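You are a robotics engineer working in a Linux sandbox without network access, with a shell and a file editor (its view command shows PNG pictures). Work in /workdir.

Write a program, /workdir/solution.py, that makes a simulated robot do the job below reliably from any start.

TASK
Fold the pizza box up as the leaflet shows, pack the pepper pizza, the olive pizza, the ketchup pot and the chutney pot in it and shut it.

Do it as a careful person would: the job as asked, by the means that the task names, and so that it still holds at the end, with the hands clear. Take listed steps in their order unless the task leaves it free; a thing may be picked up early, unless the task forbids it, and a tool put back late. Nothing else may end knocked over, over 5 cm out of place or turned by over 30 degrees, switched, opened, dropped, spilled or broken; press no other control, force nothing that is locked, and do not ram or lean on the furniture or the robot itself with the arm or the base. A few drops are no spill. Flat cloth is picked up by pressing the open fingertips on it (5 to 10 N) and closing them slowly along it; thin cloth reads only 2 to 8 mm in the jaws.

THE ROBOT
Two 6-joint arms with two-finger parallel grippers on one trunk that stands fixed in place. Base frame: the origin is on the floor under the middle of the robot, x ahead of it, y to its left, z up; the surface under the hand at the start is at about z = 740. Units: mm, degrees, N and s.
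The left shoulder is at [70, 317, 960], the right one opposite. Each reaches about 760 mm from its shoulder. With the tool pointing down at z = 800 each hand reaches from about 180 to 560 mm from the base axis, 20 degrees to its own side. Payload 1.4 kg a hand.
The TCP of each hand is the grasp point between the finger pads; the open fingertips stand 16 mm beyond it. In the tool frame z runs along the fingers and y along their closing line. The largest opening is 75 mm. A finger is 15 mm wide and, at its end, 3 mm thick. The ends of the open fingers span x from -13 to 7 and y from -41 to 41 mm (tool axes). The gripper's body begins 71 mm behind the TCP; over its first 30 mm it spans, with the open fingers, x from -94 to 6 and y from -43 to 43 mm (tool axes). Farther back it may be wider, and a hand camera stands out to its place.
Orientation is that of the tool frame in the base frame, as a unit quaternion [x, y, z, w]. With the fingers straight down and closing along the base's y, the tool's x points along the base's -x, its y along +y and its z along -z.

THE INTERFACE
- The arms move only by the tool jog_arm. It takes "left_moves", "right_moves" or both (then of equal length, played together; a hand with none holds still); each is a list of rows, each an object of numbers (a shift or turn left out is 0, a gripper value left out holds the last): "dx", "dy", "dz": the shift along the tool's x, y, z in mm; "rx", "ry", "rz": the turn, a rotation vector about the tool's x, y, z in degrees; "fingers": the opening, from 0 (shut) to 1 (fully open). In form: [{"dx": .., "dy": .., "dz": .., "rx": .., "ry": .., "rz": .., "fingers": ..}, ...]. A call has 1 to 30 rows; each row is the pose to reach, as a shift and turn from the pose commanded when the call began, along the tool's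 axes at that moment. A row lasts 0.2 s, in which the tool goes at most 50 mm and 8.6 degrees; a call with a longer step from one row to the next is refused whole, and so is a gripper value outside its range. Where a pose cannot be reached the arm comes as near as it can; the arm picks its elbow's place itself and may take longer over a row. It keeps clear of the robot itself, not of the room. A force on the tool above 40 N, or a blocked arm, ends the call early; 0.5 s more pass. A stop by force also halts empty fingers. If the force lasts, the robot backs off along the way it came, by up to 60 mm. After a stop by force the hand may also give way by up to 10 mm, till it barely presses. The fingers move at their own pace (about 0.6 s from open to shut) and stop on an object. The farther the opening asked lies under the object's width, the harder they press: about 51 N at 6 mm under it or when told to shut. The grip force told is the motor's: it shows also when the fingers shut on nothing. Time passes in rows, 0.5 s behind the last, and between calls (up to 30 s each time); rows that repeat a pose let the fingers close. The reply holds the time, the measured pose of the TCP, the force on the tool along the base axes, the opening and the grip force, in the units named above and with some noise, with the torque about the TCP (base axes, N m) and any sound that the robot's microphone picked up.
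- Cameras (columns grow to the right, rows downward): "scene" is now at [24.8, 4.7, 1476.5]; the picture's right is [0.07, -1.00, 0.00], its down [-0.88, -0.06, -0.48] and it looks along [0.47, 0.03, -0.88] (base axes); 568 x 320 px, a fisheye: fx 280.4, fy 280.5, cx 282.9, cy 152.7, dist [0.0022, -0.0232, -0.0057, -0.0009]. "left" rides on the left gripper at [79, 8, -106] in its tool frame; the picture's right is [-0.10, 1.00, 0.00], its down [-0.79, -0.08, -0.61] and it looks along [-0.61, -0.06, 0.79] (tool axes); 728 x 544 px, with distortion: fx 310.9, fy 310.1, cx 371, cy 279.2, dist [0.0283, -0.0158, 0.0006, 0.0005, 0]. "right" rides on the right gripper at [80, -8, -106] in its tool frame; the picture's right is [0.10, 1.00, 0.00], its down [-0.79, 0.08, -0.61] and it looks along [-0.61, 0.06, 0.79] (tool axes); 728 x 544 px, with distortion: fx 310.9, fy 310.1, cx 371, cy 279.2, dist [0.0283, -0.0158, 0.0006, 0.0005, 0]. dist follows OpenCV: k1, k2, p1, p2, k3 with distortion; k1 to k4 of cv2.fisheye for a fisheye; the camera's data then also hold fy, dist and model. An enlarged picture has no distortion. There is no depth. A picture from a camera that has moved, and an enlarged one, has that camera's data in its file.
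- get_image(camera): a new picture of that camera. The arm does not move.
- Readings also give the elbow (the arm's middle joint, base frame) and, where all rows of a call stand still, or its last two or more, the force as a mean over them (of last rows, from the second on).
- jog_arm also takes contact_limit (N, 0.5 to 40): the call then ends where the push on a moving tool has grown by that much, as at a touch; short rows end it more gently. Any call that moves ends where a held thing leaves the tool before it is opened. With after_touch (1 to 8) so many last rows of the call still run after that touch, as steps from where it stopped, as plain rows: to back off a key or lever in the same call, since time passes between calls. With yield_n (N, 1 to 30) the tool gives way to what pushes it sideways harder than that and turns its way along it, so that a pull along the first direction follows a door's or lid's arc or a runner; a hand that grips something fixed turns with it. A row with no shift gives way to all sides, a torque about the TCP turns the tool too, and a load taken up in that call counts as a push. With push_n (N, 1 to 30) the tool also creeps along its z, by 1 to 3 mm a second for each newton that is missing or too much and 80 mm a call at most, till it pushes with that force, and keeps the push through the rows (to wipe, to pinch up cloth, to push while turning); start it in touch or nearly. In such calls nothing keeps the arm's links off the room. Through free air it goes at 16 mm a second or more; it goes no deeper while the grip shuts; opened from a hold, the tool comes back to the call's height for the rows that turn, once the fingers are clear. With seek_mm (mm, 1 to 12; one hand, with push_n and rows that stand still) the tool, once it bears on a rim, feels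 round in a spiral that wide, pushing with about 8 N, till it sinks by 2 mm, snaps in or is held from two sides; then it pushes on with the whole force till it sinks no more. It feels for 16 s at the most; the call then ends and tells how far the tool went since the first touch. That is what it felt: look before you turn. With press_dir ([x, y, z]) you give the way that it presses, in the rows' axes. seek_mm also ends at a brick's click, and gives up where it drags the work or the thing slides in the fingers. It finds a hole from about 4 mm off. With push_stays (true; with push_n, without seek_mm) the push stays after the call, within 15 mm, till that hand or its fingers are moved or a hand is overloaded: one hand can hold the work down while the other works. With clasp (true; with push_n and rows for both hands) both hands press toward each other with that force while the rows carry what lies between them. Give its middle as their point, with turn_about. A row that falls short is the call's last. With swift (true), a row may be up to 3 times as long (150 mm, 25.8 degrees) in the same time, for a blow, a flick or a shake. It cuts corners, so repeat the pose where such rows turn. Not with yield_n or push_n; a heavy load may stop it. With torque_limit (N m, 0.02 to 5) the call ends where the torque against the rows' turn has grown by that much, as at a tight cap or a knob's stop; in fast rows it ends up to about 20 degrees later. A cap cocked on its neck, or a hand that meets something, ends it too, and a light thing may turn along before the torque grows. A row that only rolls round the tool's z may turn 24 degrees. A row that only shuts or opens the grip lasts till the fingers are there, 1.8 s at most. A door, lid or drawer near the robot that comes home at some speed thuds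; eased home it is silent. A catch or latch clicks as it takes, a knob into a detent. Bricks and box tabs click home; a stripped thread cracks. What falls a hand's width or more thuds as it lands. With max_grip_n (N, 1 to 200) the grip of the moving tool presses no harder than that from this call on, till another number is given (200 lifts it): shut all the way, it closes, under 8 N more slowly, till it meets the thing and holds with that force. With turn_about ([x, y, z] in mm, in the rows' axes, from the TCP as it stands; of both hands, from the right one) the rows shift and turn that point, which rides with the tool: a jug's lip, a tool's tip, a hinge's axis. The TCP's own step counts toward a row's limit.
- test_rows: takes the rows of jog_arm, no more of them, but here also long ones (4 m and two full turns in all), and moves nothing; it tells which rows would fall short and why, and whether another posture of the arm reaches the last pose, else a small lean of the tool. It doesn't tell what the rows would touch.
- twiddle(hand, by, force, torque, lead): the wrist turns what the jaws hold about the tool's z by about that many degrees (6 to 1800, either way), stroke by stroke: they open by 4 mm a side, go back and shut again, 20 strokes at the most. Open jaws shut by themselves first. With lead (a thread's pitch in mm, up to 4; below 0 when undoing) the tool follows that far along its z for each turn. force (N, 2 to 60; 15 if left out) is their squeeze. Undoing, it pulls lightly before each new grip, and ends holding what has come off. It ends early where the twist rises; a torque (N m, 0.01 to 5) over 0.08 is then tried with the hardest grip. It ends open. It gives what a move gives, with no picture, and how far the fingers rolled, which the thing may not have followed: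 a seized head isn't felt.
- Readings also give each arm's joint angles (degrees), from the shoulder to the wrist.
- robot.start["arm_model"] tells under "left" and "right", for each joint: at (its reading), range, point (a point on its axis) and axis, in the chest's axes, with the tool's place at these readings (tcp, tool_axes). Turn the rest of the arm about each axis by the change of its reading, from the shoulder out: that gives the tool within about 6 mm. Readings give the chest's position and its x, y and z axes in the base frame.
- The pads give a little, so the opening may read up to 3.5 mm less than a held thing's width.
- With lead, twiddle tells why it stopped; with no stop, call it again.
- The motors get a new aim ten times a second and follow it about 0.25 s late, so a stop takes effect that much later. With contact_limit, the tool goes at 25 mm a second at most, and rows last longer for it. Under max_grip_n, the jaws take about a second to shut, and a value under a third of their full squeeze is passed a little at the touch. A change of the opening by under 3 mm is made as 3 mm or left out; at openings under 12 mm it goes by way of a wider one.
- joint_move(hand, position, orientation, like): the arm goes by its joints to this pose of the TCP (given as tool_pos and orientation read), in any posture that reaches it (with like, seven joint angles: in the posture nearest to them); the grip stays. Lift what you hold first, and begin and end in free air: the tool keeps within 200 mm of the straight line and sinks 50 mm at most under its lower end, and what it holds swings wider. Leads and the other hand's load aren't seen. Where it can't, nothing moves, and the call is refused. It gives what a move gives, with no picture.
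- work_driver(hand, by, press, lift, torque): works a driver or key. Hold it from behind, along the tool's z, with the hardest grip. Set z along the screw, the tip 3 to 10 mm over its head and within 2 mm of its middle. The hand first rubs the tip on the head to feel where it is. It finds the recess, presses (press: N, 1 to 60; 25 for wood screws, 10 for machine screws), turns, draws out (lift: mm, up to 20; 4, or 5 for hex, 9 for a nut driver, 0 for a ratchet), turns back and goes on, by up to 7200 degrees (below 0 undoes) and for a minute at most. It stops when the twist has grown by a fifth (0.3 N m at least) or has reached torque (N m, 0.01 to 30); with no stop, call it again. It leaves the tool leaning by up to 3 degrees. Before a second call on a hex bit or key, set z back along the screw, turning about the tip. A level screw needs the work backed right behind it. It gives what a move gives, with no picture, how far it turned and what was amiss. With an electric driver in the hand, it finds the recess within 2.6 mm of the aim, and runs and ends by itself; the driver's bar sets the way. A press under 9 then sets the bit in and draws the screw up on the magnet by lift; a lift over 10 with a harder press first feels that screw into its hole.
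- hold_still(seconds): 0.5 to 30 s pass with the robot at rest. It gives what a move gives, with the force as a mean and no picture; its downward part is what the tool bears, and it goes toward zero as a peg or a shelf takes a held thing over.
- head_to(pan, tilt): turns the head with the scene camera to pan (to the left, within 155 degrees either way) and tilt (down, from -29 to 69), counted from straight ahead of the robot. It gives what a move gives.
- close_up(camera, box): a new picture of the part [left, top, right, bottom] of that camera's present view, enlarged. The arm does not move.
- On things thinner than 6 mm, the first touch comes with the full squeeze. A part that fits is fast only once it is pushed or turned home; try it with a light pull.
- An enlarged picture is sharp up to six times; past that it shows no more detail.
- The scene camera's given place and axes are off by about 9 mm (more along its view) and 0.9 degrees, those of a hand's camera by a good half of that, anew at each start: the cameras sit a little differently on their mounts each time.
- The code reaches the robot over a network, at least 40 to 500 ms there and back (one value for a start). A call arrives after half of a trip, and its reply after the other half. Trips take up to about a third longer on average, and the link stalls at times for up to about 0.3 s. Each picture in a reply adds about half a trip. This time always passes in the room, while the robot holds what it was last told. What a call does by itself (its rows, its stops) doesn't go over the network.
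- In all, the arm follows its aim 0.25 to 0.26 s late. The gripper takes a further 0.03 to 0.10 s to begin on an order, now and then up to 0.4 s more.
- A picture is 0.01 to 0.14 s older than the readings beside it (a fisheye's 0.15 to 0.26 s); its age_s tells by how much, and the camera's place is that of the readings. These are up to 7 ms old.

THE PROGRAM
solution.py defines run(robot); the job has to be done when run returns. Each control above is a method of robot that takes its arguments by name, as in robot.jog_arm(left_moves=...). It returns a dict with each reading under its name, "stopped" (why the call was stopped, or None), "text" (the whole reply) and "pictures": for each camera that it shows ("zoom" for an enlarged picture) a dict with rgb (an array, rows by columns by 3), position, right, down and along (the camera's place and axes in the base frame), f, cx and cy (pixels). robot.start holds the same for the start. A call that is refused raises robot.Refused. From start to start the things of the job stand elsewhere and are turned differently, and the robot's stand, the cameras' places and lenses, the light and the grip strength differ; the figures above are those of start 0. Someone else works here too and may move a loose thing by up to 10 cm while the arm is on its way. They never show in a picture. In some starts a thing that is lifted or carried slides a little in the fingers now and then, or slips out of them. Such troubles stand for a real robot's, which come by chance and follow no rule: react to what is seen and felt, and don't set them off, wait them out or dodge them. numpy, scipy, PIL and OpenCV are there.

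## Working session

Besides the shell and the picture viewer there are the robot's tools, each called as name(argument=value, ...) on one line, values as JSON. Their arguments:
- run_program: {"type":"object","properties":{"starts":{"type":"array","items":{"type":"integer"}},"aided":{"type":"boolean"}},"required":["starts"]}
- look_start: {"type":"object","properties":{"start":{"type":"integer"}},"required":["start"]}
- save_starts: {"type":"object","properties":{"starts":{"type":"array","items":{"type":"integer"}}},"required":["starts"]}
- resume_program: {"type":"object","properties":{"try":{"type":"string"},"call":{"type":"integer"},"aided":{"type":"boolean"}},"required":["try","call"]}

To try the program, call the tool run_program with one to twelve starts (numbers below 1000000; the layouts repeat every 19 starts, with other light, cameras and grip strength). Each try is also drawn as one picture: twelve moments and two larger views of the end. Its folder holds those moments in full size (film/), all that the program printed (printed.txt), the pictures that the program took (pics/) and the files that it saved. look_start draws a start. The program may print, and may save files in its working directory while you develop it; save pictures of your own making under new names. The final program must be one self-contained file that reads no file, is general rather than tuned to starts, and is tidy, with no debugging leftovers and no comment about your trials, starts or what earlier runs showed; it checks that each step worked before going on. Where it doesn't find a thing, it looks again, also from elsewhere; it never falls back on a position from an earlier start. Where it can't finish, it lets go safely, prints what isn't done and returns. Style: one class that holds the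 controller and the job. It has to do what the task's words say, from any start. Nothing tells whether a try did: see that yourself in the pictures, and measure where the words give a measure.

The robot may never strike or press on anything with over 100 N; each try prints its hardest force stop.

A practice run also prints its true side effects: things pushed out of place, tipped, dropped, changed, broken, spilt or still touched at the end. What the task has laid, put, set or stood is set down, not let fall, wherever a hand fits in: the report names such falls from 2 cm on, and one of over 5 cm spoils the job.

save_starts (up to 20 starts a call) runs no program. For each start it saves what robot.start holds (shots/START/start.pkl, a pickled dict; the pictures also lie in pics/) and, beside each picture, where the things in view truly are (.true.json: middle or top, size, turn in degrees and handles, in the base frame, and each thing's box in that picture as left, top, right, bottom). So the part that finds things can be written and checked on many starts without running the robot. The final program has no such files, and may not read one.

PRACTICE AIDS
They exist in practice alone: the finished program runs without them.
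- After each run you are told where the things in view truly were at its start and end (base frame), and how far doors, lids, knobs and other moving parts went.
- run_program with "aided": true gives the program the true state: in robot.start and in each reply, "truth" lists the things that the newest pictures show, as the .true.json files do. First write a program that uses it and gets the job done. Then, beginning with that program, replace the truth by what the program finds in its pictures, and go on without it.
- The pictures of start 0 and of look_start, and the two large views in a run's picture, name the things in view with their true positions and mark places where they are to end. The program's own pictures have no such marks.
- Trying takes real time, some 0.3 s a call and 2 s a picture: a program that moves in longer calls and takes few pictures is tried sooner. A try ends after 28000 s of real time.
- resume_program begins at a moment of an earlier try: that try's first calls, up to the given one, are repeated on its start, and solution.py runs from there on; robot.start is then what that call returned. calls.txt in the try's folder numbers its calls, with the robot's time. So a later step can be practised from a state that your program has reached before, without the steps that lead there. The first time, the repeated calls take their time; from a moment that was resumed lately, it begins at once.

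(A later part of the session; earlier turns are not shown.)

```bash
cd /workdir; ls; wc -l src/*; cat mk.sh; cat src/a_head.py
```

```text
__pycache__
dev
mk.sh
pics
runs
shots
solution.py
src
src_ctx10
src_ctx11
src_ctx12
src_ctx13a
src_ctx8
src_ctx9
start0
tmp
   175 src/a_head.py
   326 src/b_arm.py
    98 src/c1_pictures.py
   148 src/c2_survey.py
   143 src/c3_calibrate.py
    98 src/c4_box.py
    88 src/d_plan.py
   192 src/e_fold.py
   126 src/f_straddle.py
   119 src/g_slide.py
   206 src/h_pack.py
   167 src/i_shut.py
   323 src/j_job.py
    46 src/x_dev.py
  2255 total
#!/bin/bash
# mk.sh experiment.py [state.pkl] : builds a development solution.py
cd /workdir; cat src/[a-w]*.py src/x_dev.py dev/base1.py > solution.py
if [ -n "$2" ]; then python -c "
import base64,zlib,sys; print('BLOB=%r'%base64.b64encode(zlib.compress(open('$2','rb').read())).decode())" >> solution.py; else echo "BLOB=None" >> solution.py; fi
cat $1 >> solution.py; python -m py_compile solution.py
"""Folds a pizza box from its flat blank, packs two pizzas and two pots into it and shuts it.

Lengths are mm and angles degrees. The box frame has its origin on the table under the middle of the
base, x toward the box's right side, y toward its lid and z up.
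"""
import collections
import itertools
import re

import cv2
import numpy as np
from scipy.ndimage import grey_erosion, map_coordinates
from scipy.optimize import least_squares
from scipy.spatial.transform import Rotation

HANDS = ('left', 'right')
OTHER = {'left': 'right', 'right': 'left'}
TABLE = 740.0
X, Y, Z = np.eye(3)

# The arms: six joints each, the left one mirrored.
MIRROR = {'left': -1, 'right': 1}
JOINT_MIN = np.array([-148.0, -88, 24, -88, 2, -118])
JOINT_MAX = np.array([173.0, 118, 175, 88, 178, 118])
STIFFNESS = np.array([300.0, 380, 300, 13, 14, 11])  # N m / rad
UPPER_ARM, FOREARM, WRIST, ELBOW_BEND = 264.0, 252.3, 73.8, 13.77
WRIST_TO_TCP = np.array([44.0, 0, 166.5])
OPEN, TIP = 75.0, 16.0
PARKED = np.array([-75.0, 0, 95, 85, 90, 0])
PLATFORM = np.array([[-120.0, -395, 797], [167, 395, 885]])
# Balls that fill a finger (x, y beyond its pad, z, radius) and the rest of the hand (x, y, z, radius).
FINGER_BALLS = np.array([[0, 3, 0, 4], [-18, 3, 0, 4], [-2, 7, -19, 8], [-36, 7, -19, 8], [-8, 14, -44, 14],
                         [-40, 14, -44, 14], [-72, 14, -44, 14], [-15, 16, -66, 20], [-72, 16, -66, 20.0]])
HAND_BALLS = np.array([[-44, 0, -88, 45], [-44, 0, -125, 38], [-44, 0, -166, 42], [82, 0, -115, 26],
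                       [42, 0, -125, 16], [5, 0, -130, 16.0]])
LINK_RADII = np.array([46.0, 40, 42, 38, 38, 40, 48, 52, 45, 45])


def mirrored(outline):
    return [(-x, y) for x, y in outline[::-1]]


def symmetric(half):
    return half + mirrored(half)


# The blank. Each panel: its parent, a point on its crease, the axis it folds about, its outline.
PANELS = {
    'base': (None, None, None, symmetric([(101.6, -96.6), (101.6, 96.6)])),
    'front wall': ('base', (0, -96.6), -X, symmetric([(102.4, -146.6), (102.4, -96.6)])),
    'wall top': ('front wall', (0, -146.6), -X, symmetric([(98, -153.3), (98, -146.6)])),
    'inner wall': ('wall top', (0, -153.3), -X, symmetric(
        [(37.6, -199.3), (40.7, -202.6), (71.2, -202.6), (73.7, -199.3), (94.9, -199.3), (97.7, -153.3)])),
    'back wall': ('base', (0, 96.6), X, symmetric([(101.5, 96.6), (101.5, 146.7)])),
    'lid': ('back wall', (0, 146.7), X, symmetric([(97.1, 146.7), (97.1, 329.5)])),
    'flap': ('lid', (0, 329.5), X, symmetric([(92, 329.5), (80.3, 371.4)])),
}
SIDES = {'right': 1, 'left': -1}
for _side, _sign in SIDES.items():
    _flip = list if _sign > 0 else mirrored
    PANELS.update({
        f'{_side} side': ('base', (_sign * 101.6, 0), -_sign * Y, _flip(
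            [(101.6, -93.1), (151.5, -93.1), (151.5, 93.1), (101.6, 93.1)])),
        f'{_side} front ear': (f'{_side} side', (0, -93.1), -X, _flip(
            [(104.8, -93.1), (104.8, -151.8), (138.3, -151.8), (148.8, -133), (148.8, -93.1)])),
        f'{_side} back ear': (f'{_side} side', (0, 93.1), X, _flip(
            [(105, 93.1), (149.2, 93.1), (149.2, 130), (139.3, 149.5), (105, 149.5)])),
        f'{_side} wing': ('lid', (_sign * 97.1, 0), -_sign * Y, _flip(
            [(97.1, 153), (104.8, 154.2), (112.9, 159.3), (122, 168.8), (131.2, 182), (139.3, 198.3),
             (139.3, 306), (97.1, 322.8)])),
    })
SLOT = [(37.2, -92), (74.5, -92), (74.5, -87), (37.2, -87)]
CARD = 3.0
# How far each kind of panel is overbent, the angle at which it should then rest, and the least that will do.
BENDS = {'side': (160, 90, 87), 'flap': (116, 54, 42), 'wing': (166, 94, 91)}
# The angles that the front wall holds once its tabs are in their slots.
LOCKED = {'front wall': 90, 'wall top': 84, 'inner wall': 96, 'left front ear': 90, 'right front ear': 90, 'left side': 90, 'right side': 90}
# The steepest tilt of a hand that stands on the card.
TILT = 38.0
# What goes into the box, and where; the tray that it comes on.
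PLACES = {'pepper pizza': (-24, 42), 'olive pizza': (-24, -30), 'ketchup pot': (59, 42), 'chutney pot': (59, -30)}
SIZES = {'pizza': (114, 52, 22), 'pot': (46, 46, 32), 'tray': (150, 300, 14)}
FLOOR = 4.0
TRIES = 7
# The least likeness by which a pizza or a pot is known in a picture.
LIKENESS = 0.3
LEANS = range(-30, 31, 10)
# The room that the folded box takes with its lid laid back.
OPEN_BOX = np.array([[-104.0, -99, 0], [104, 360, 53]])
# What has to lie on the table.
BORNE = np.array([[-50, -50, 0], [50, -50, 0], [-50, 100, 0], [50, 100, 0], [0, 300, 0.0]])


def vec(*values):
    return np.array(values, float)


def unit(v):
    return v / (np.linalg.norm(v, axis=-1, keepdims=True) + 1e-12)


def turn(vector):
    """Rotation matrices of rotation vectors in degrees."""
    v = np.radians(np.asarray(vector, float))
    return Rotation.from_rotvec(v.reshape(-1, 3)).as_matrix().reshape(v.shape + (3,))


def turn_vector(matrix):
    return np.degrees(Rotation.from_matrix(matrix.reshape(-1, 3, 3)).as_rotvec()).reshape(matrix.shape[:-1])


def about(axis, angle):
    """Rotation matrices about the axis number 0, 1 or 2."""
    a = np.radians(angle)
    m = np.zeros(np.shape(a) + (3, 3))
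    i, j = (axis + 1) % 3, (axis + 2) % 3
    m[..., axis, axis] = 1
    m[..., i, i] = m[..., j, j] = np.cos(a)
    m[..., j, i] = np.sin(a)
    m[..., i, j] = -m[..., j, i]
    return m


def apply(matrix, v):
    return (matrix @ np.asarray(v, float)[..., None])[..., 0]


def cos_sin(angle):
    return np.cos(np.radians(angle)), np.sin(np.radians(angle))


def inside(outline, points):
    a = np.asarray(outline, float)
    b = np.roll(a, -1, 0)
    x, y = points[..., :1], points[..., 1:2]
    crossing = a[:, 0] + (y - a[:, 1]) * (b[:, 0] - a[:, 0]) / (b[:, 1] - a[:, 1] + 1e-12)
    return (((a[:, 1] > y) != (b[:, 1] > y)) & (x < crossing)).sum(-1) % 2 == 1


def box_distance(points, low, high):
    """Signed distance from an upright box."""
    d = np.maximum(low - points, points - high)
    return np.linalg.norm(np.maximum(d, 0), axis=-1) + np.minimum(d.max(-1), 0)


class Trouble(Exception):
    """A step did not work out."""


class PizzaBoxJob:
    """The controller of both arms and the job."""

    def __init__(self, robot):
        self.robot = robot
        self.reading = robot.start
        self.aim = {hand: self.read_pose(hand) for hand in HANDS}
        self.heard = ''
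        self.adrift = {hand: True for hand in HANDS}
        self.opening = {hand: OPEN for hand in HANDS}
        self.offsets = {camera: np.zeros(6) for camera in HANDS + ('scene',)}
        self.trim = {hand: np.zeros(6) for hand in HANDS}
        self.mounts = {camera: np.zeros(6) for camera in HANDS + ('scene',)}
        self.random = np.random.default_rng(0)
        self.palette = {}
        self.overview = self.table = self.box = None
        self.angles = {name: 0.0 for name in PANELS if name != 'base'}
        self.doubts = {name: 0.0 for name in self.angles}
        self.locked, self.home, self.undone = False, None, ['find the blank']
        self.tries = collections.Counter()
        self.obstacles = {}
        self.things = {}
        self.borders = self.border_points()
        self.rim = [column[self.borders[3] == 0] for column in self.borders[:3]]
        self.outlines = [np.vstack([np.linspace(a, b, 1 + int(np.linalg.norm(a - b) / 40), endpoint=False) for a, b in zip(outline, np.roll(outline, -1, 0))])
                         for outline in (np.array(panel[3]) for panel in PANELS.values())]
```

```bash
cd /workdir; cat src/j_job.py; cat src/x_dev.py; cat dev/base1.py; cat dev/a1.py
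```

```text
    # ---------------------------------------------------------------- keeping track

    def set_box(self, pose):
        """Notes a new place of the box, and of what is in it."""
        packed = {name: self.relative(place, self.box) for name, place in self.things.items() if name not in self.loose_things()}
        self.box = pose[:3]
        self.things.update({name: self.absolute(place, self.box) for name, place in packed.items()})

    def expect(self, doubt, **angles):
        """Notes at what angles a stroke should have left some creases, and how unsure that is."""
        for key, angle in angles.items():
            self.angles[key.replace('_', ' ')], self.doubts[key.replace('_', ' ')] = angle, doubt

    def search_box(self, view, doubt):
        """Fits the box to a view with all creases in doubt, first widely and then near the best place."""
        known, doubts = (self.box, self.angles), {name: max(value, 15 * (name not in LOCKED or not self.locked)) for name, value in self.doubts.items()}
        pose, self.angles, _ = self.fit_box(view, doubts, doubt)
        self.box = pose[:3]
        fit = self.fit_box(view, doubts)
        self.box, self.angles = known
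        return fit

    def box_fits(self):
        """Fits of the box to ever wider searches, at last from a hand."""
        points = self.in_room(self.shape_points(self.angles))
        for margin, doubt in ((45, 30), (150, 100)):
            view = self.picture('scene', np.vstack([points + margin * shift for shift in (X + Y, -X - Y, X - Y + Z)]))
            if margin < 100:
                yield self.fit_box(view, self.doubts)
            yield self.search_box(view, doubt)
        yield self.search_box(self.look_from_above(self.box), 100)

    def look(self):
        """Parks the arms and sees where the box stands and how far it is folded."""
        self.park(*HANDS)
        fits = []
        for fit in self.box_fits():
            fits.append(fit)
            pose, angles, score = max(fits, key=lambda fit: fit[2])
            if score > 78 - 7 * len(fits):
                break
        else:
            raise Trouble('the box is not to be seen')
        self.angles = angles
        self.set_box(pose)
        self.doubts = {name: min(doubt, 3) for name, doubt in self.doubts.items()}
        if self.angles['right wing'] > 80 and self.angles['back wall'] < 30:
            self.look_at_things()

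    def look_from_above(self, place):
        """A picture of a place on the table from the hand that gets the best view of it."""
        count, views = 2000, []
        axes = turn(self.random.uniform(-45, 45, (count, 3)) * [1, 1, 0]) @ about(2, self.random.uniform(-180, 180, count)) @ np.diag([-1.0, 1, -1])
        away = self.random.uniform(260, 460, count)
        places = vec(*place[:2], TABLE) - apply(axes, vec(80, 0, -106) + away[:, None] * vec(-0.4, 0, 0.92))
        for hand in HANDS:
            q = self.solve(hand, places, axes)
            free = (self.joint_margin(hand, q) > 8) & (self.clearance(hand, q, OPEN) > 60) & (places[:, 2] > TABLE + 130)
            views += [(far - 500 * (tool @ vec(0.4, 0, -0.92))[2], hand, posture) for far, tool, posture in zip(away[free], axes[free], q[free])]
        if not views:
            raise Trouble('no hand can look there')
        _, hand, posture = min(views, key=lambda view: view[0])
        self.travel(hand, np.r_[posture, OPEN], rest=2)
        view = self.picture(hand)
        self.park(hand)
        return view

    def glance(self, way):
        """Sees the box from the hand that is about to work on it."""
        view = self.picture(way['hand'])
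        pose, angles, score = self.fit_box(view, self.doubts)
        if score < 62:
            pose, angles, score = max((pose, angles, score + 4), self.fit_box(view, self.doubts, 35), key=lambda fit: fit[2])
        if score < 48 or (abs(pose[:3] - self.box) > [35, 35, 14]).any():
            raise Trouble('the box is not as it was')
        self.angles.update({name: angles[name] for name, doubt in self.doubts.items() if doubt > 3})
        self.set_box(pose)
        way['frame'] = pose

    def thing_views(self):
        """Ever wider views for the pizzas and the pots, at last from a hand: each with the middle and reach of the search."""
        def around(pose, reach):
            return self.picture('scene', self.grid(pose, reach + 30, reach + 30, 20).reshape(-1, 3)), pose, reach

        tray = self.things['tray']
        view = around(tray, 190)[0]
        pose, score = self.find_tray(view, tray, 120)
        if score < 0.1:
            pose, _ = self.find_tray(self.picture('scene'), tray, 400)
        self.things['tray'] = np.r_[pose[:2], tray[2] + (pose[2] - tray[2] + 90) % 180 - 90]
        yield [(view, pose, 190), around(self.box, 120)]
        yield [around(middle[:2] + shift, 150) for middle in (pose, self.box) for shift in itertools.product((-140, 140), repeat=2)]
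        for middle in (pose, self.box):
            yield [(self.look_from_above(middle), middle, 190)]

    def look_at_things(self):
        """Finds the tray, the pizzas and the pots."""
        found = {}
        for views in self.thing_views():
            for name in PLACES:
                if name not in found:
                    pose, score = max((self.find_thing(view, name, middle, reach, found) for view, middle, reach in views), key=lambda fit: fit[1])
                    found.update({name: pose} if score > LIKENESS else {})
            self.things.update(found)
            if len(found) == len(PLACES):
                return
        raise Trouble(f'not to be seen: {", ".join(name for name in PLACES if name not in found)}')

    # ---------------------------------------------------------------- the job

    def arrange(self, works, holds=None, shapes=()):
        """Chooses hands and postures for a step. Slides the box first where that makes the step easier."""
        for attempt in range(4):
            cost, _, way, hold = self.choose(works, holds, self.box[None], np.zeros(1))
            if any(self.box_room(self.box, shape) < 4 for shape in shapes):
                cost = np.inf
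            if cost < 1.5 + attempt or attempt == 3:
                break
            least, place, _, _ = self.choose(works, holds, *self.placements(*shapes))
            self.note('place', cost, least, place)
            if least >= cost - 0.2 or abs(place - self.box).max() < 1:
                break
            self.slide(place)
            self.look()
        if way is None:
            raise Trouble('no hand can get at it')
        self.note('plan', cost, way, hold)
        return way, hold

    def approach(self, way):
        """Brings a hand over its work and looks from there."""
        place = way['tcp'][0] + way['axes'][0] @ vec(0, way['finger'] * way['opening'] / 2, TIP)
        self.travel(way['hand'], self.stroke(way, place), rest=2)
        self.glance(way)

    def let_go(self):
        """Opens the hands a little and lifts them off their work, setting them more upright on the way."""
        for hand in HANDS:
            if abs(self.aimed_joints(hand) - PARKED).max() > 8:
                self.trim[hand], tip, axes = np.zeros(6), self.fingertip(hand), self.pose(hand)[1]
                righting = 30 * np.cross(axes[:, 2], -Z)
                opening = min(self.reading[hand + '_grip_width'] + 14, OPEN)
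                for heights in ((0,), (0, 0, 0), (15, 40, 70)):
                    points = [self.waypoint(hand, tip + height * Z, turn(righting * height / 70) @ axes, opening) for height in heights]
                    self.play({hand: self.rows_through(hand, points, 20)}, max_grip_n=200)
                    self.anchor(hand)

    def bend(self, name):
        """Overbends a panel, stroke by stroke, till it stays up."""
        most, enough, _ = BENDS[name.split()[-1]]
        way, _ = self.arrange(self.straddle_options(name))
        self.approach(way)
        start, last_strokes = self.box, 2
        for _ in range(8):
            before = self.angles[name]
            last_strokes -= before > enough - 12
            if before >= enough or last_strokes < 0 or np.linalg.norm(self.box - start) > 25:
                break
            self.expect(25, **{name: self.straddle(way, before, most + 4 * (before > enough - 12))})
            if name.endswith('side'):
                self.doubts.update({ear: 10 for ear in self.angles if PANELS[ear][0] == name})
            self.glance(way)
        self.move({way['hand']: [self.stroke(way, self.felt(way) + 45 * Z, axes=way['axes'][2])]}, 20)

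    def turn_ear(self, ear):
        spots = [(x, y, 0) for x in (-55, 0, 55) for y in (-55, 0, 60)]
        way, hold = self.arrange(self.ear_options(ear), self.hold_options(spots, self.angles))
        self.approach(hold)
        self.press(hold)
        self.doubts[ear] = max(self.doubts[ear], 8)
        self.approach(way)
        self.fold_ear(way, ear)
        self.let_up(hold)

    def roll_front(self):
        standing = self.angles['front wall'] > 84
        spots = [(x, y, cost) for x in (-55, 0, 55) for y, cost in ((25, 0), (48, 0.1), (68, 0.9))]
        way, hold = self.arrange(self.front_options(), self.hold_options(spots, self.angles))
        self.approach(hold)
        self.press(hold, 6)
        self.approach(way)
        for push in (14, 18, 11, 16, None):
            if self.angles['front wall'] > 20:
                break
            if push is None:
                raise Trouble('the front wall stays flat')
            self.lift_front(way, push)
            self.expect(15, front_wall=30)
            self.expect(5, wall_top=self.angles['wall top'] + 1, inner_wall=self.angles['inner wall'] + 1)
            self.glance(way)
        self.expect(25, front_wall=self.angles['front wall'], wall_top=self.angles['wall top'], inner_wall=self.angles['inner wall'])
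        self.heard = ''
        self.fold_inner_wall(way)
        self.seat_tabs(way)
        self.locked = 'click' in self.heard or standing and self.tries['lock the front wall'] > 2
        if self.locked:
            self.expect(0, **LOCKED)
        else:
            self.expect(25, front_wall=50, wall_top=80, inner_wall=30)
        self.let_up(hold)

    def is_packed(self, name):
        x, y, angle = self.relative(self.things[name], self.box) - [*PLACES[name], 0]
        return abs(x) < 8 and abs(y) < 12 and (name.endswith('pot') or abs((angle + 90) % 180 - 90) < 12)

    def pack(self, name):
        """Puts a thing into the box, after bringing the box and the tray within one hand's reach."""
        for attempt in range(3):
            cost, way, goal = self.plan_carry(name)
            if cost < 1.5 + attempt or attempt == 2:
                break
            least, box, tray = self.plan_packing([other for other in PLACES if not self.is_packed(other)])
            self.note('packing', cost, least, box, tray)
            if not np.isfinite(least) or abs(np.r_[box - self.box, tray - self.things['tray']]).max() < 1:
                break
            if abs(box - self.box).max() > 1:
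                self.slide(box)
                self.look()
            if abs(tray - self.things['tray']).max() > 1:
                self.draw_tray(tray)
            self.look()
        if not np.isfinite(cost):
            raise Trouble('no hand can get at it')
        self.note('plan', cost, way)
        self.carry(name, way, goal)

    def tray_is_home(self):
        return (abs(self.things['tray'] - self.home) < [22, 22, 12]).all()

    def raise_back(self):
        shapes = [{**self.angles, 'lid': angle} for angle in (15, 30, 50, 75)]
        way, hold = self.arrange(self.shut_options(), self.wall_options(), shapes)
        self.approach(hold)
        self.hold_wall(hold)
        self.approach(way)
        self.raise_lid(way, hold)
        self.expect(20, back_wall=47, lid=36)

    def shut(self):
        way, post = self.arrange(self.tuck_options(), self.post_options(), [self.angles])
        self.doubts.update({'back wall': 6, 'lid': 6})
        self.approach(way)
        self.shut_lid(way, post)
        self.expect(10, back_wall=88)
        self.expect(30, lid=90, flap=85)

    def press_lid(self):
        """Presses the tucked lid down on the walls."""
        spots = [self.on_panel('lid', (x, 290, 0)) for x in (-40, 0, 40)]
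        options = [self.option(about(2, roll) @ self.tool_axes(Y, 0, lean), [spot + 60 * Z, spot], 0, cost=(lean / 40) ** 2 + abs(spot[0]) / 80, spot=spot)
                   for spot, roll, lean in itertools.product(spots, range(0, 360, 45), (-25, 0, 25))]
        way, _ = self.arrange(options)
        self.approach(way)
        hand, spot = way['hand'], way['spot']
        self.settle(hand, self.stroke(way, spot + 14 * Z))
        self.move({hand: [self.stroke(way, vec(*spot[:2], 53), -force * Z) for force in (0, 5, 9)]}, 4, rest=5)
        self.st('pressed', hand)
        self.move({hand: [self.stroke(way, spot + height * Z) for height in (0, 60)]}, 12)
        self.expect(8, lid=self.angles['lid'], back_wall=self.angles['back wall'])

    def get_ready(self):
        for hand in HANDS:
            q = self.aimed_joints(hand)
            self.move({hand: [np.r_[q[0], PARKED[1:5], q[5], OPEN], np.r_[PARKED, OPEN]]}, 45)
        self.call('head_to', pan=-8, tilt=62)
        self.call('hold_still', seconds=0.5)
        self.calibrate()
        self.look_at_things()
        self.home = self.things['tray']

    def steps(self):
        """The steps of the job in their order: what to do, whether it is done, and how to do it."""
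        angles = self.angles
        raised, swing = angles['back wall'] > 30, angles['back wall'] + angles['lid']

        def bend(name, settled):
            what = f'fold the {name}'
            return what, settled or angles[name] > BENDS[name.split()[-1]][2] - 2 * max(self.tries[what] - 1, 0), self.bend, name

        def ears(end, settled):
            return [(f'turn in the {ear}', settled or angles[ear] > 72, self.turn_ear, ear) for ear in (f'left {end} ear', f'right {end} ear')]

        sides = [bend(f'{side} side', self.locked or angles[f'{side} front ear'] > 30) for side in SIDES]
        if not any(step[1] for step in sides):
            sides.sort(key=lambda step: self.choose(self.straddle_options(step[3]), None, self.box[None], np.zeros(1))[0])
        return [*sides, *ears('front', self.locked), ('lock the front wall', self.locked, self.roll_front),
                *ears('back', raised), *[bend(name, raised) for name in ('flap', 'left wing', 'right wing')],
                *[(f'pack the {name}', raised or self.is_packed(name), self.pack, name) for name in PLACES],
                ('put the tray back', self.tray_is_home(), self.draw_tray, self.home),
                ('raise the back wall', raised, self.raise_back),
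                ('shut the lid', swing > 160, self.shut),
                ('press the lid home', swing > 177 - 2 * self.tries['press the lid home'], self.press_lid)]

    def work(self):
        """Looks, takes the first step that isn't done and looks again, till all are done."""
        while True:
            what = 'see the box'
            try:
                self.look()
                self.checkpoint(what)
                left = [step for step in self.steps() if not step[1]]
                self.undone = [step[0] for step in left]
                if not left:
                    return
                what, _, step, *arguments = left[0]
                if self.tries[what] < TRIES:
                    step(*arguments)
            except Trouble as trouble:
                print(f'{what}: {trouble}')
                self.let_go()
            self.tries[what] += 1
            if self.tries[what] > TRIES:
                return

    def do_job(self):
        try:
            self.get_ready()
            self.work()
        except (Trouble, self.robot.Refused) as trouble:
            print(trouble)
            self.let_go()
        print('Not done: ' + '; '.join(self.undone) if self.undone else 'The box is folded, packed and shut.')

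import pickle, time, base64, zlib
np.set_printoptions(precision=1, suppress=True, linewidth=220)
SHORT={'lid flap':'flap','left lid wing':'left wing','right lid wing':'right wing'}
KNOWN={'mean force','time_s','tool_pos','orientation','contact_force','wrist_torque','grip_width','gripper_force','joint angles','elbow','chest position','chest axes','head pan, tilt','stopped','text','pictures','truth','arm_model'}
def ab(n): return ''.join(w[0] for w in n.split()).upper()
class Dev(PizzaBoxJob):
    SNAP=True
    def __init__(s, robot):
        s.T={}; s.calls=0; s.out=open('log.txt','w'); s.rec=[]; s.truth(robot.start); super().__init__(robot)
    def truth(s,r):
        for t in r.get('truth',[]) or []: s.T[t['name']]=t
        s.seen=[t['name'] for t in r.get('truth',[]) or []]; s.when=getattr(s,'when',{}); s.when.update({SHORT.get(n[10:],n[10:]):s.calls for n in s.seen}); s.fresh=[n for n,c in s.when.items() if 0<=s.calls-c<3]
    def call(s,control,**kw):
        r=super().call(control,**kw); s.calls+=1; s.truth(r)
        if r.get('stopped'): s.log('STOPPED',r['stopped'])
        for k in r:
            if 'joints allow' not in k and k not in KNOWN and k.replace('left_','').replace('right_','') not in KNOWN and control not in('get_image','close_up'): s.log('KEY',control,k,str(r[k])[:150])
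        return r
    def log(s,*a): print(f'[{s.calls} {s.reading["time_s"]:.0f}s]',*a,file=s.out,flush=True)
    def tang(s): return {SHORT.get(n[10:],n[10:]):t['now'] for n,t in s.T.items() if 'now' in t and n.startswith('pizza box')}
    def tbox(s): b=s.T.get('pizza box'); return vec(*b['centre'][:2],b['yaw']) if b else s.box
    def state(s): return ' '.join(f"{''.join(w[0] for w in n.split()).upper()}={a:.0f}" for n,a in s.tang().items() if abs(a-s.__dict__.setdefault('shown',{}).get(n,0))>1.5 and not s.shown.__setitem__(n,a))+f" box{s.tbox()}"+(f" tilt{s.T['pizza box']['tilt']}" if s.T.get('pizza box',{}).get('tilt') else '')
    def st(s,tag,h,finger=0):
        fr=s.box_frame()[1]; s.log(tag,h[0],'tip',s.in_box(s.fingertip(h,finger)),'F',s.force(h)@fr,'lag',(s.aimed_joints(h)-s.joints(h))[3:],'w',s.reading[h+'_grip_width'],'g',s.reading[h+'_gripper_force'],s.state())
    def snap(s,P=(0,0,20),n=62):
        if not s.SNAP: return
        u=np.clip(s.project(s.placed(s.overview),s.in_room([P]))[0][0],[n,n],[568-n,320-n]); s.call('close_up',camera='scene',box=[int(x) for x in(u[0]-n,u[1]-n,u[0]+n,u[1]+n)]); s.log('snap')
    def keep(s):
        s.rec.append((s.calls,s.tbox(),s.tang(),{h:s.joints(h) for h in HANDS},dict(s.opening))); pickle.dump(s.rec,open('rec.pkl','wb'))
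    def save(s,tag):
        d={k:v for k,v in s.__dict__.items() if k not in('robot','out','rim','borders','reading','rec','picture','checkpoint','get_ready')}; d['reading']={k:v for k,v in s.reading.items() if k not in('pictures','text','truth','arm_model')}
        pickle.dump(d,open(f'state_{tag}.pkl','wb')); s.log('SAVED',tag,'call',s.calls)
    def restore(s,blob):
        d=pickle.loads(zlib.decompress(base64.b64decode(blob))); s.__dict__.update(d); s.adrift={h:True for h in HANDS}
    def route(s,h,goal,opening):
        t=time.process_time()
        try: return super().route(h,goal,opening)
        finally:
            if time.process_time()-t>1.5: s.log('route cpu',h,round(time.process_time()-t,1),s.clearance(h,np.array([s.aimed_joints(h),goal]),opening),s.aimed_joints(h),goal)
    def trace(s,h,l,e): pass
    def final(s): s.shown={}; return s.state()
    def settle(s,h,goal,*a):
        super().settle(h,goal,*a); e=s.pose(h)[0]-s.chain(h,goal[:6])[0]
        if np.linalg.norm(e)>3: s.log('UNSETTLED',h,e@s.box_frame()[1],'q',s.joints(h),'lack',goal[:6]-s.joints(h),'trim',s.trim[h],'F',s.force(h))
    def show(s,*a): s.st(*a)
class E(Dev):
    """aided runs log the truth beside what the program sees (USE=2), or let it stand in (USE=0); views are recorded"""
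    USE=2; zero=None; last='ready'
    def fake(s): return type(s.robot).__name__=='Fake'
    def aided(s): return 'pizza box' in s.T
    def note(s,tag,*a):
        def f(x):
            if isinstance(x,dict): return x['hand'][0]+str({k:(np.round(v,1).tolist() if k=='spot' else v) for k,v in x.items() if k in('flip','lean','x','most','askew','back','spot','side')})
            return np.round(x,2) if x is not None else ''
        s.log(tag,s.undone[0],*map(f,a),'box',s.box,'cpu',round(time.process_time()))
    def checkpoint(s,what):
        what=s.undone[0]; s.log('LOOKED',what,s.final(),'SEEN',' '.join(f"{ab(n)}{a:.0f}" for n,a in s.angles.items() if abs(a)>3)); s.save(str(s.calls)+'_'+what.replace(' ','_'))
    def let_go(s):
        import sys; s.log('TROUBLE',repr(sys.exc_info()[1])); super().let_go()
    def mapped(s,n):
        t=s.T[n]; p=s.absolute(s.relative(vec(*t['centre'][:2],t['yaw']),s.zero[0]),s.zero[1]); return p
    def calibrate(s):
        fits,tips=super().calibrate()
        if s.aided(): s.zero=(s.tbox(),s.box.copy())
        s.log('calibrated',s.box-s.tbox(),{c:(len(f),tips.get(c) is not None,round(abs(s.misfits(f,tips.get(c),s.offsets[c],s.mounts[c],s.box))[12:].max(),1)) for c,f in fits.items()})
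    def view_of(s,camera,raw):
        v=super().view_of(camera,raw); v['call']=s.calls; return v
    def record(s,kind,view,**k):
        if s.fake(): return
        s.recs=getattr(s,'recs',0)+1
        st={a:getattr(s,a) for a in('box','angles','doubts','things','obstacles','table','palette','opening','offsets','mounts','locked')}
        png=cv2.imencode('.png',view['rgb'])[1]
        pickle.dump(dict(kind=kind,undone=s.undone[0],view={a:b for a,b in view.items() if a!='rgb'},png=png,state=st,q={h:s.joints(h) for h in HANDS},fresh=s.fresh,
            tbox=s.mapped('pizza box') if s.aided() else s.box,tang=s.tang(),tthings={n:s.mapped(n) for n in list(PLACES)+['serving tray'] if n in s.T},**k),open(f'rec_{s.calls:04d}_{s.recs:03d}.pkl','wb'))
    def peek(s,h): pass
    def fit_box(s,view,doubts,doubt=11.):
        if s.fake(): return np.r_[s.box[:3],0],dict(s.angles),90
        if view.get('recorded') is None: s.record('box',view,doubt=doubt); view['recorded']=s.recs
        q,B,sc=super().fit_box(view,doubts,doubt)
        if not s.aided(): s.log('fit',view['recorded'],view['camera'],doubt,q-np.r_[s.box,0],{ab(n):round(B[n]) for n in B if doubts[n]>3},round(sc)); return q,B,sc
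        p=s.mapped('pizza box'); p[2]=s.box[2]+(p[2]-s.box[2]+180)%360-180
        A={**s.angles,**{n:a for n,a in s.tang().items() if n in s.fresh}}
        bad={ab(n):(round(A[n]),round(B[n])) for n in A if n in s.fresh and doubts[n]>3 and abs(A[n]-B[n])>9}
        miss=bad or (abs(q[:3]-p)>[10,10,4]).any(); s.log('MISS' if miss else 'fit',view['recorded'],view['camera'],doubt,q-np.r_[p,0],{ab(n):round(B[n]-A[n]) for n in A if doubts[n]>3},bad,round(sc))
        return (np.r_[p,0],A,90) if s.USE==0 else (q,B,sc)
    def find_thing(s,view,n,*a):
        p,sc=super().find_thing(view,n,*a)
        if view.get('recorded') is None: s.record('thing',view,name=n,args=a); view['recorded']=s.recs
        if sc>.2: s.log('thing',view['recorded'],view['camera'],n,round(float(sc),2),(p-s.mapped(n))[:2] if n in s.T else p)
        return p,sc
    def find_tray(s,view,*a):
        p,sc=super().find_tray(view,*a); s.log('tray seen',view['camera'],round(float(sc),2),(p-s.mapped('serving tray'))[:2] if 'serving tray' in s.T and s.zero else p); return p,sc
    def sight(s,h,n): return s.things[n] if s.fake() else super().sight(h,n)
    def look_at_things(s):
        if not(s.fake() and len(s.things)>1): super().look_at_things()
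def run(robot):
    s=E(robot)
    if BLOB: s.restore(BLOB); s.get_ready=lambda:None
    s.do_job()
    s.log('END',s.undone[:1],s.final())
```

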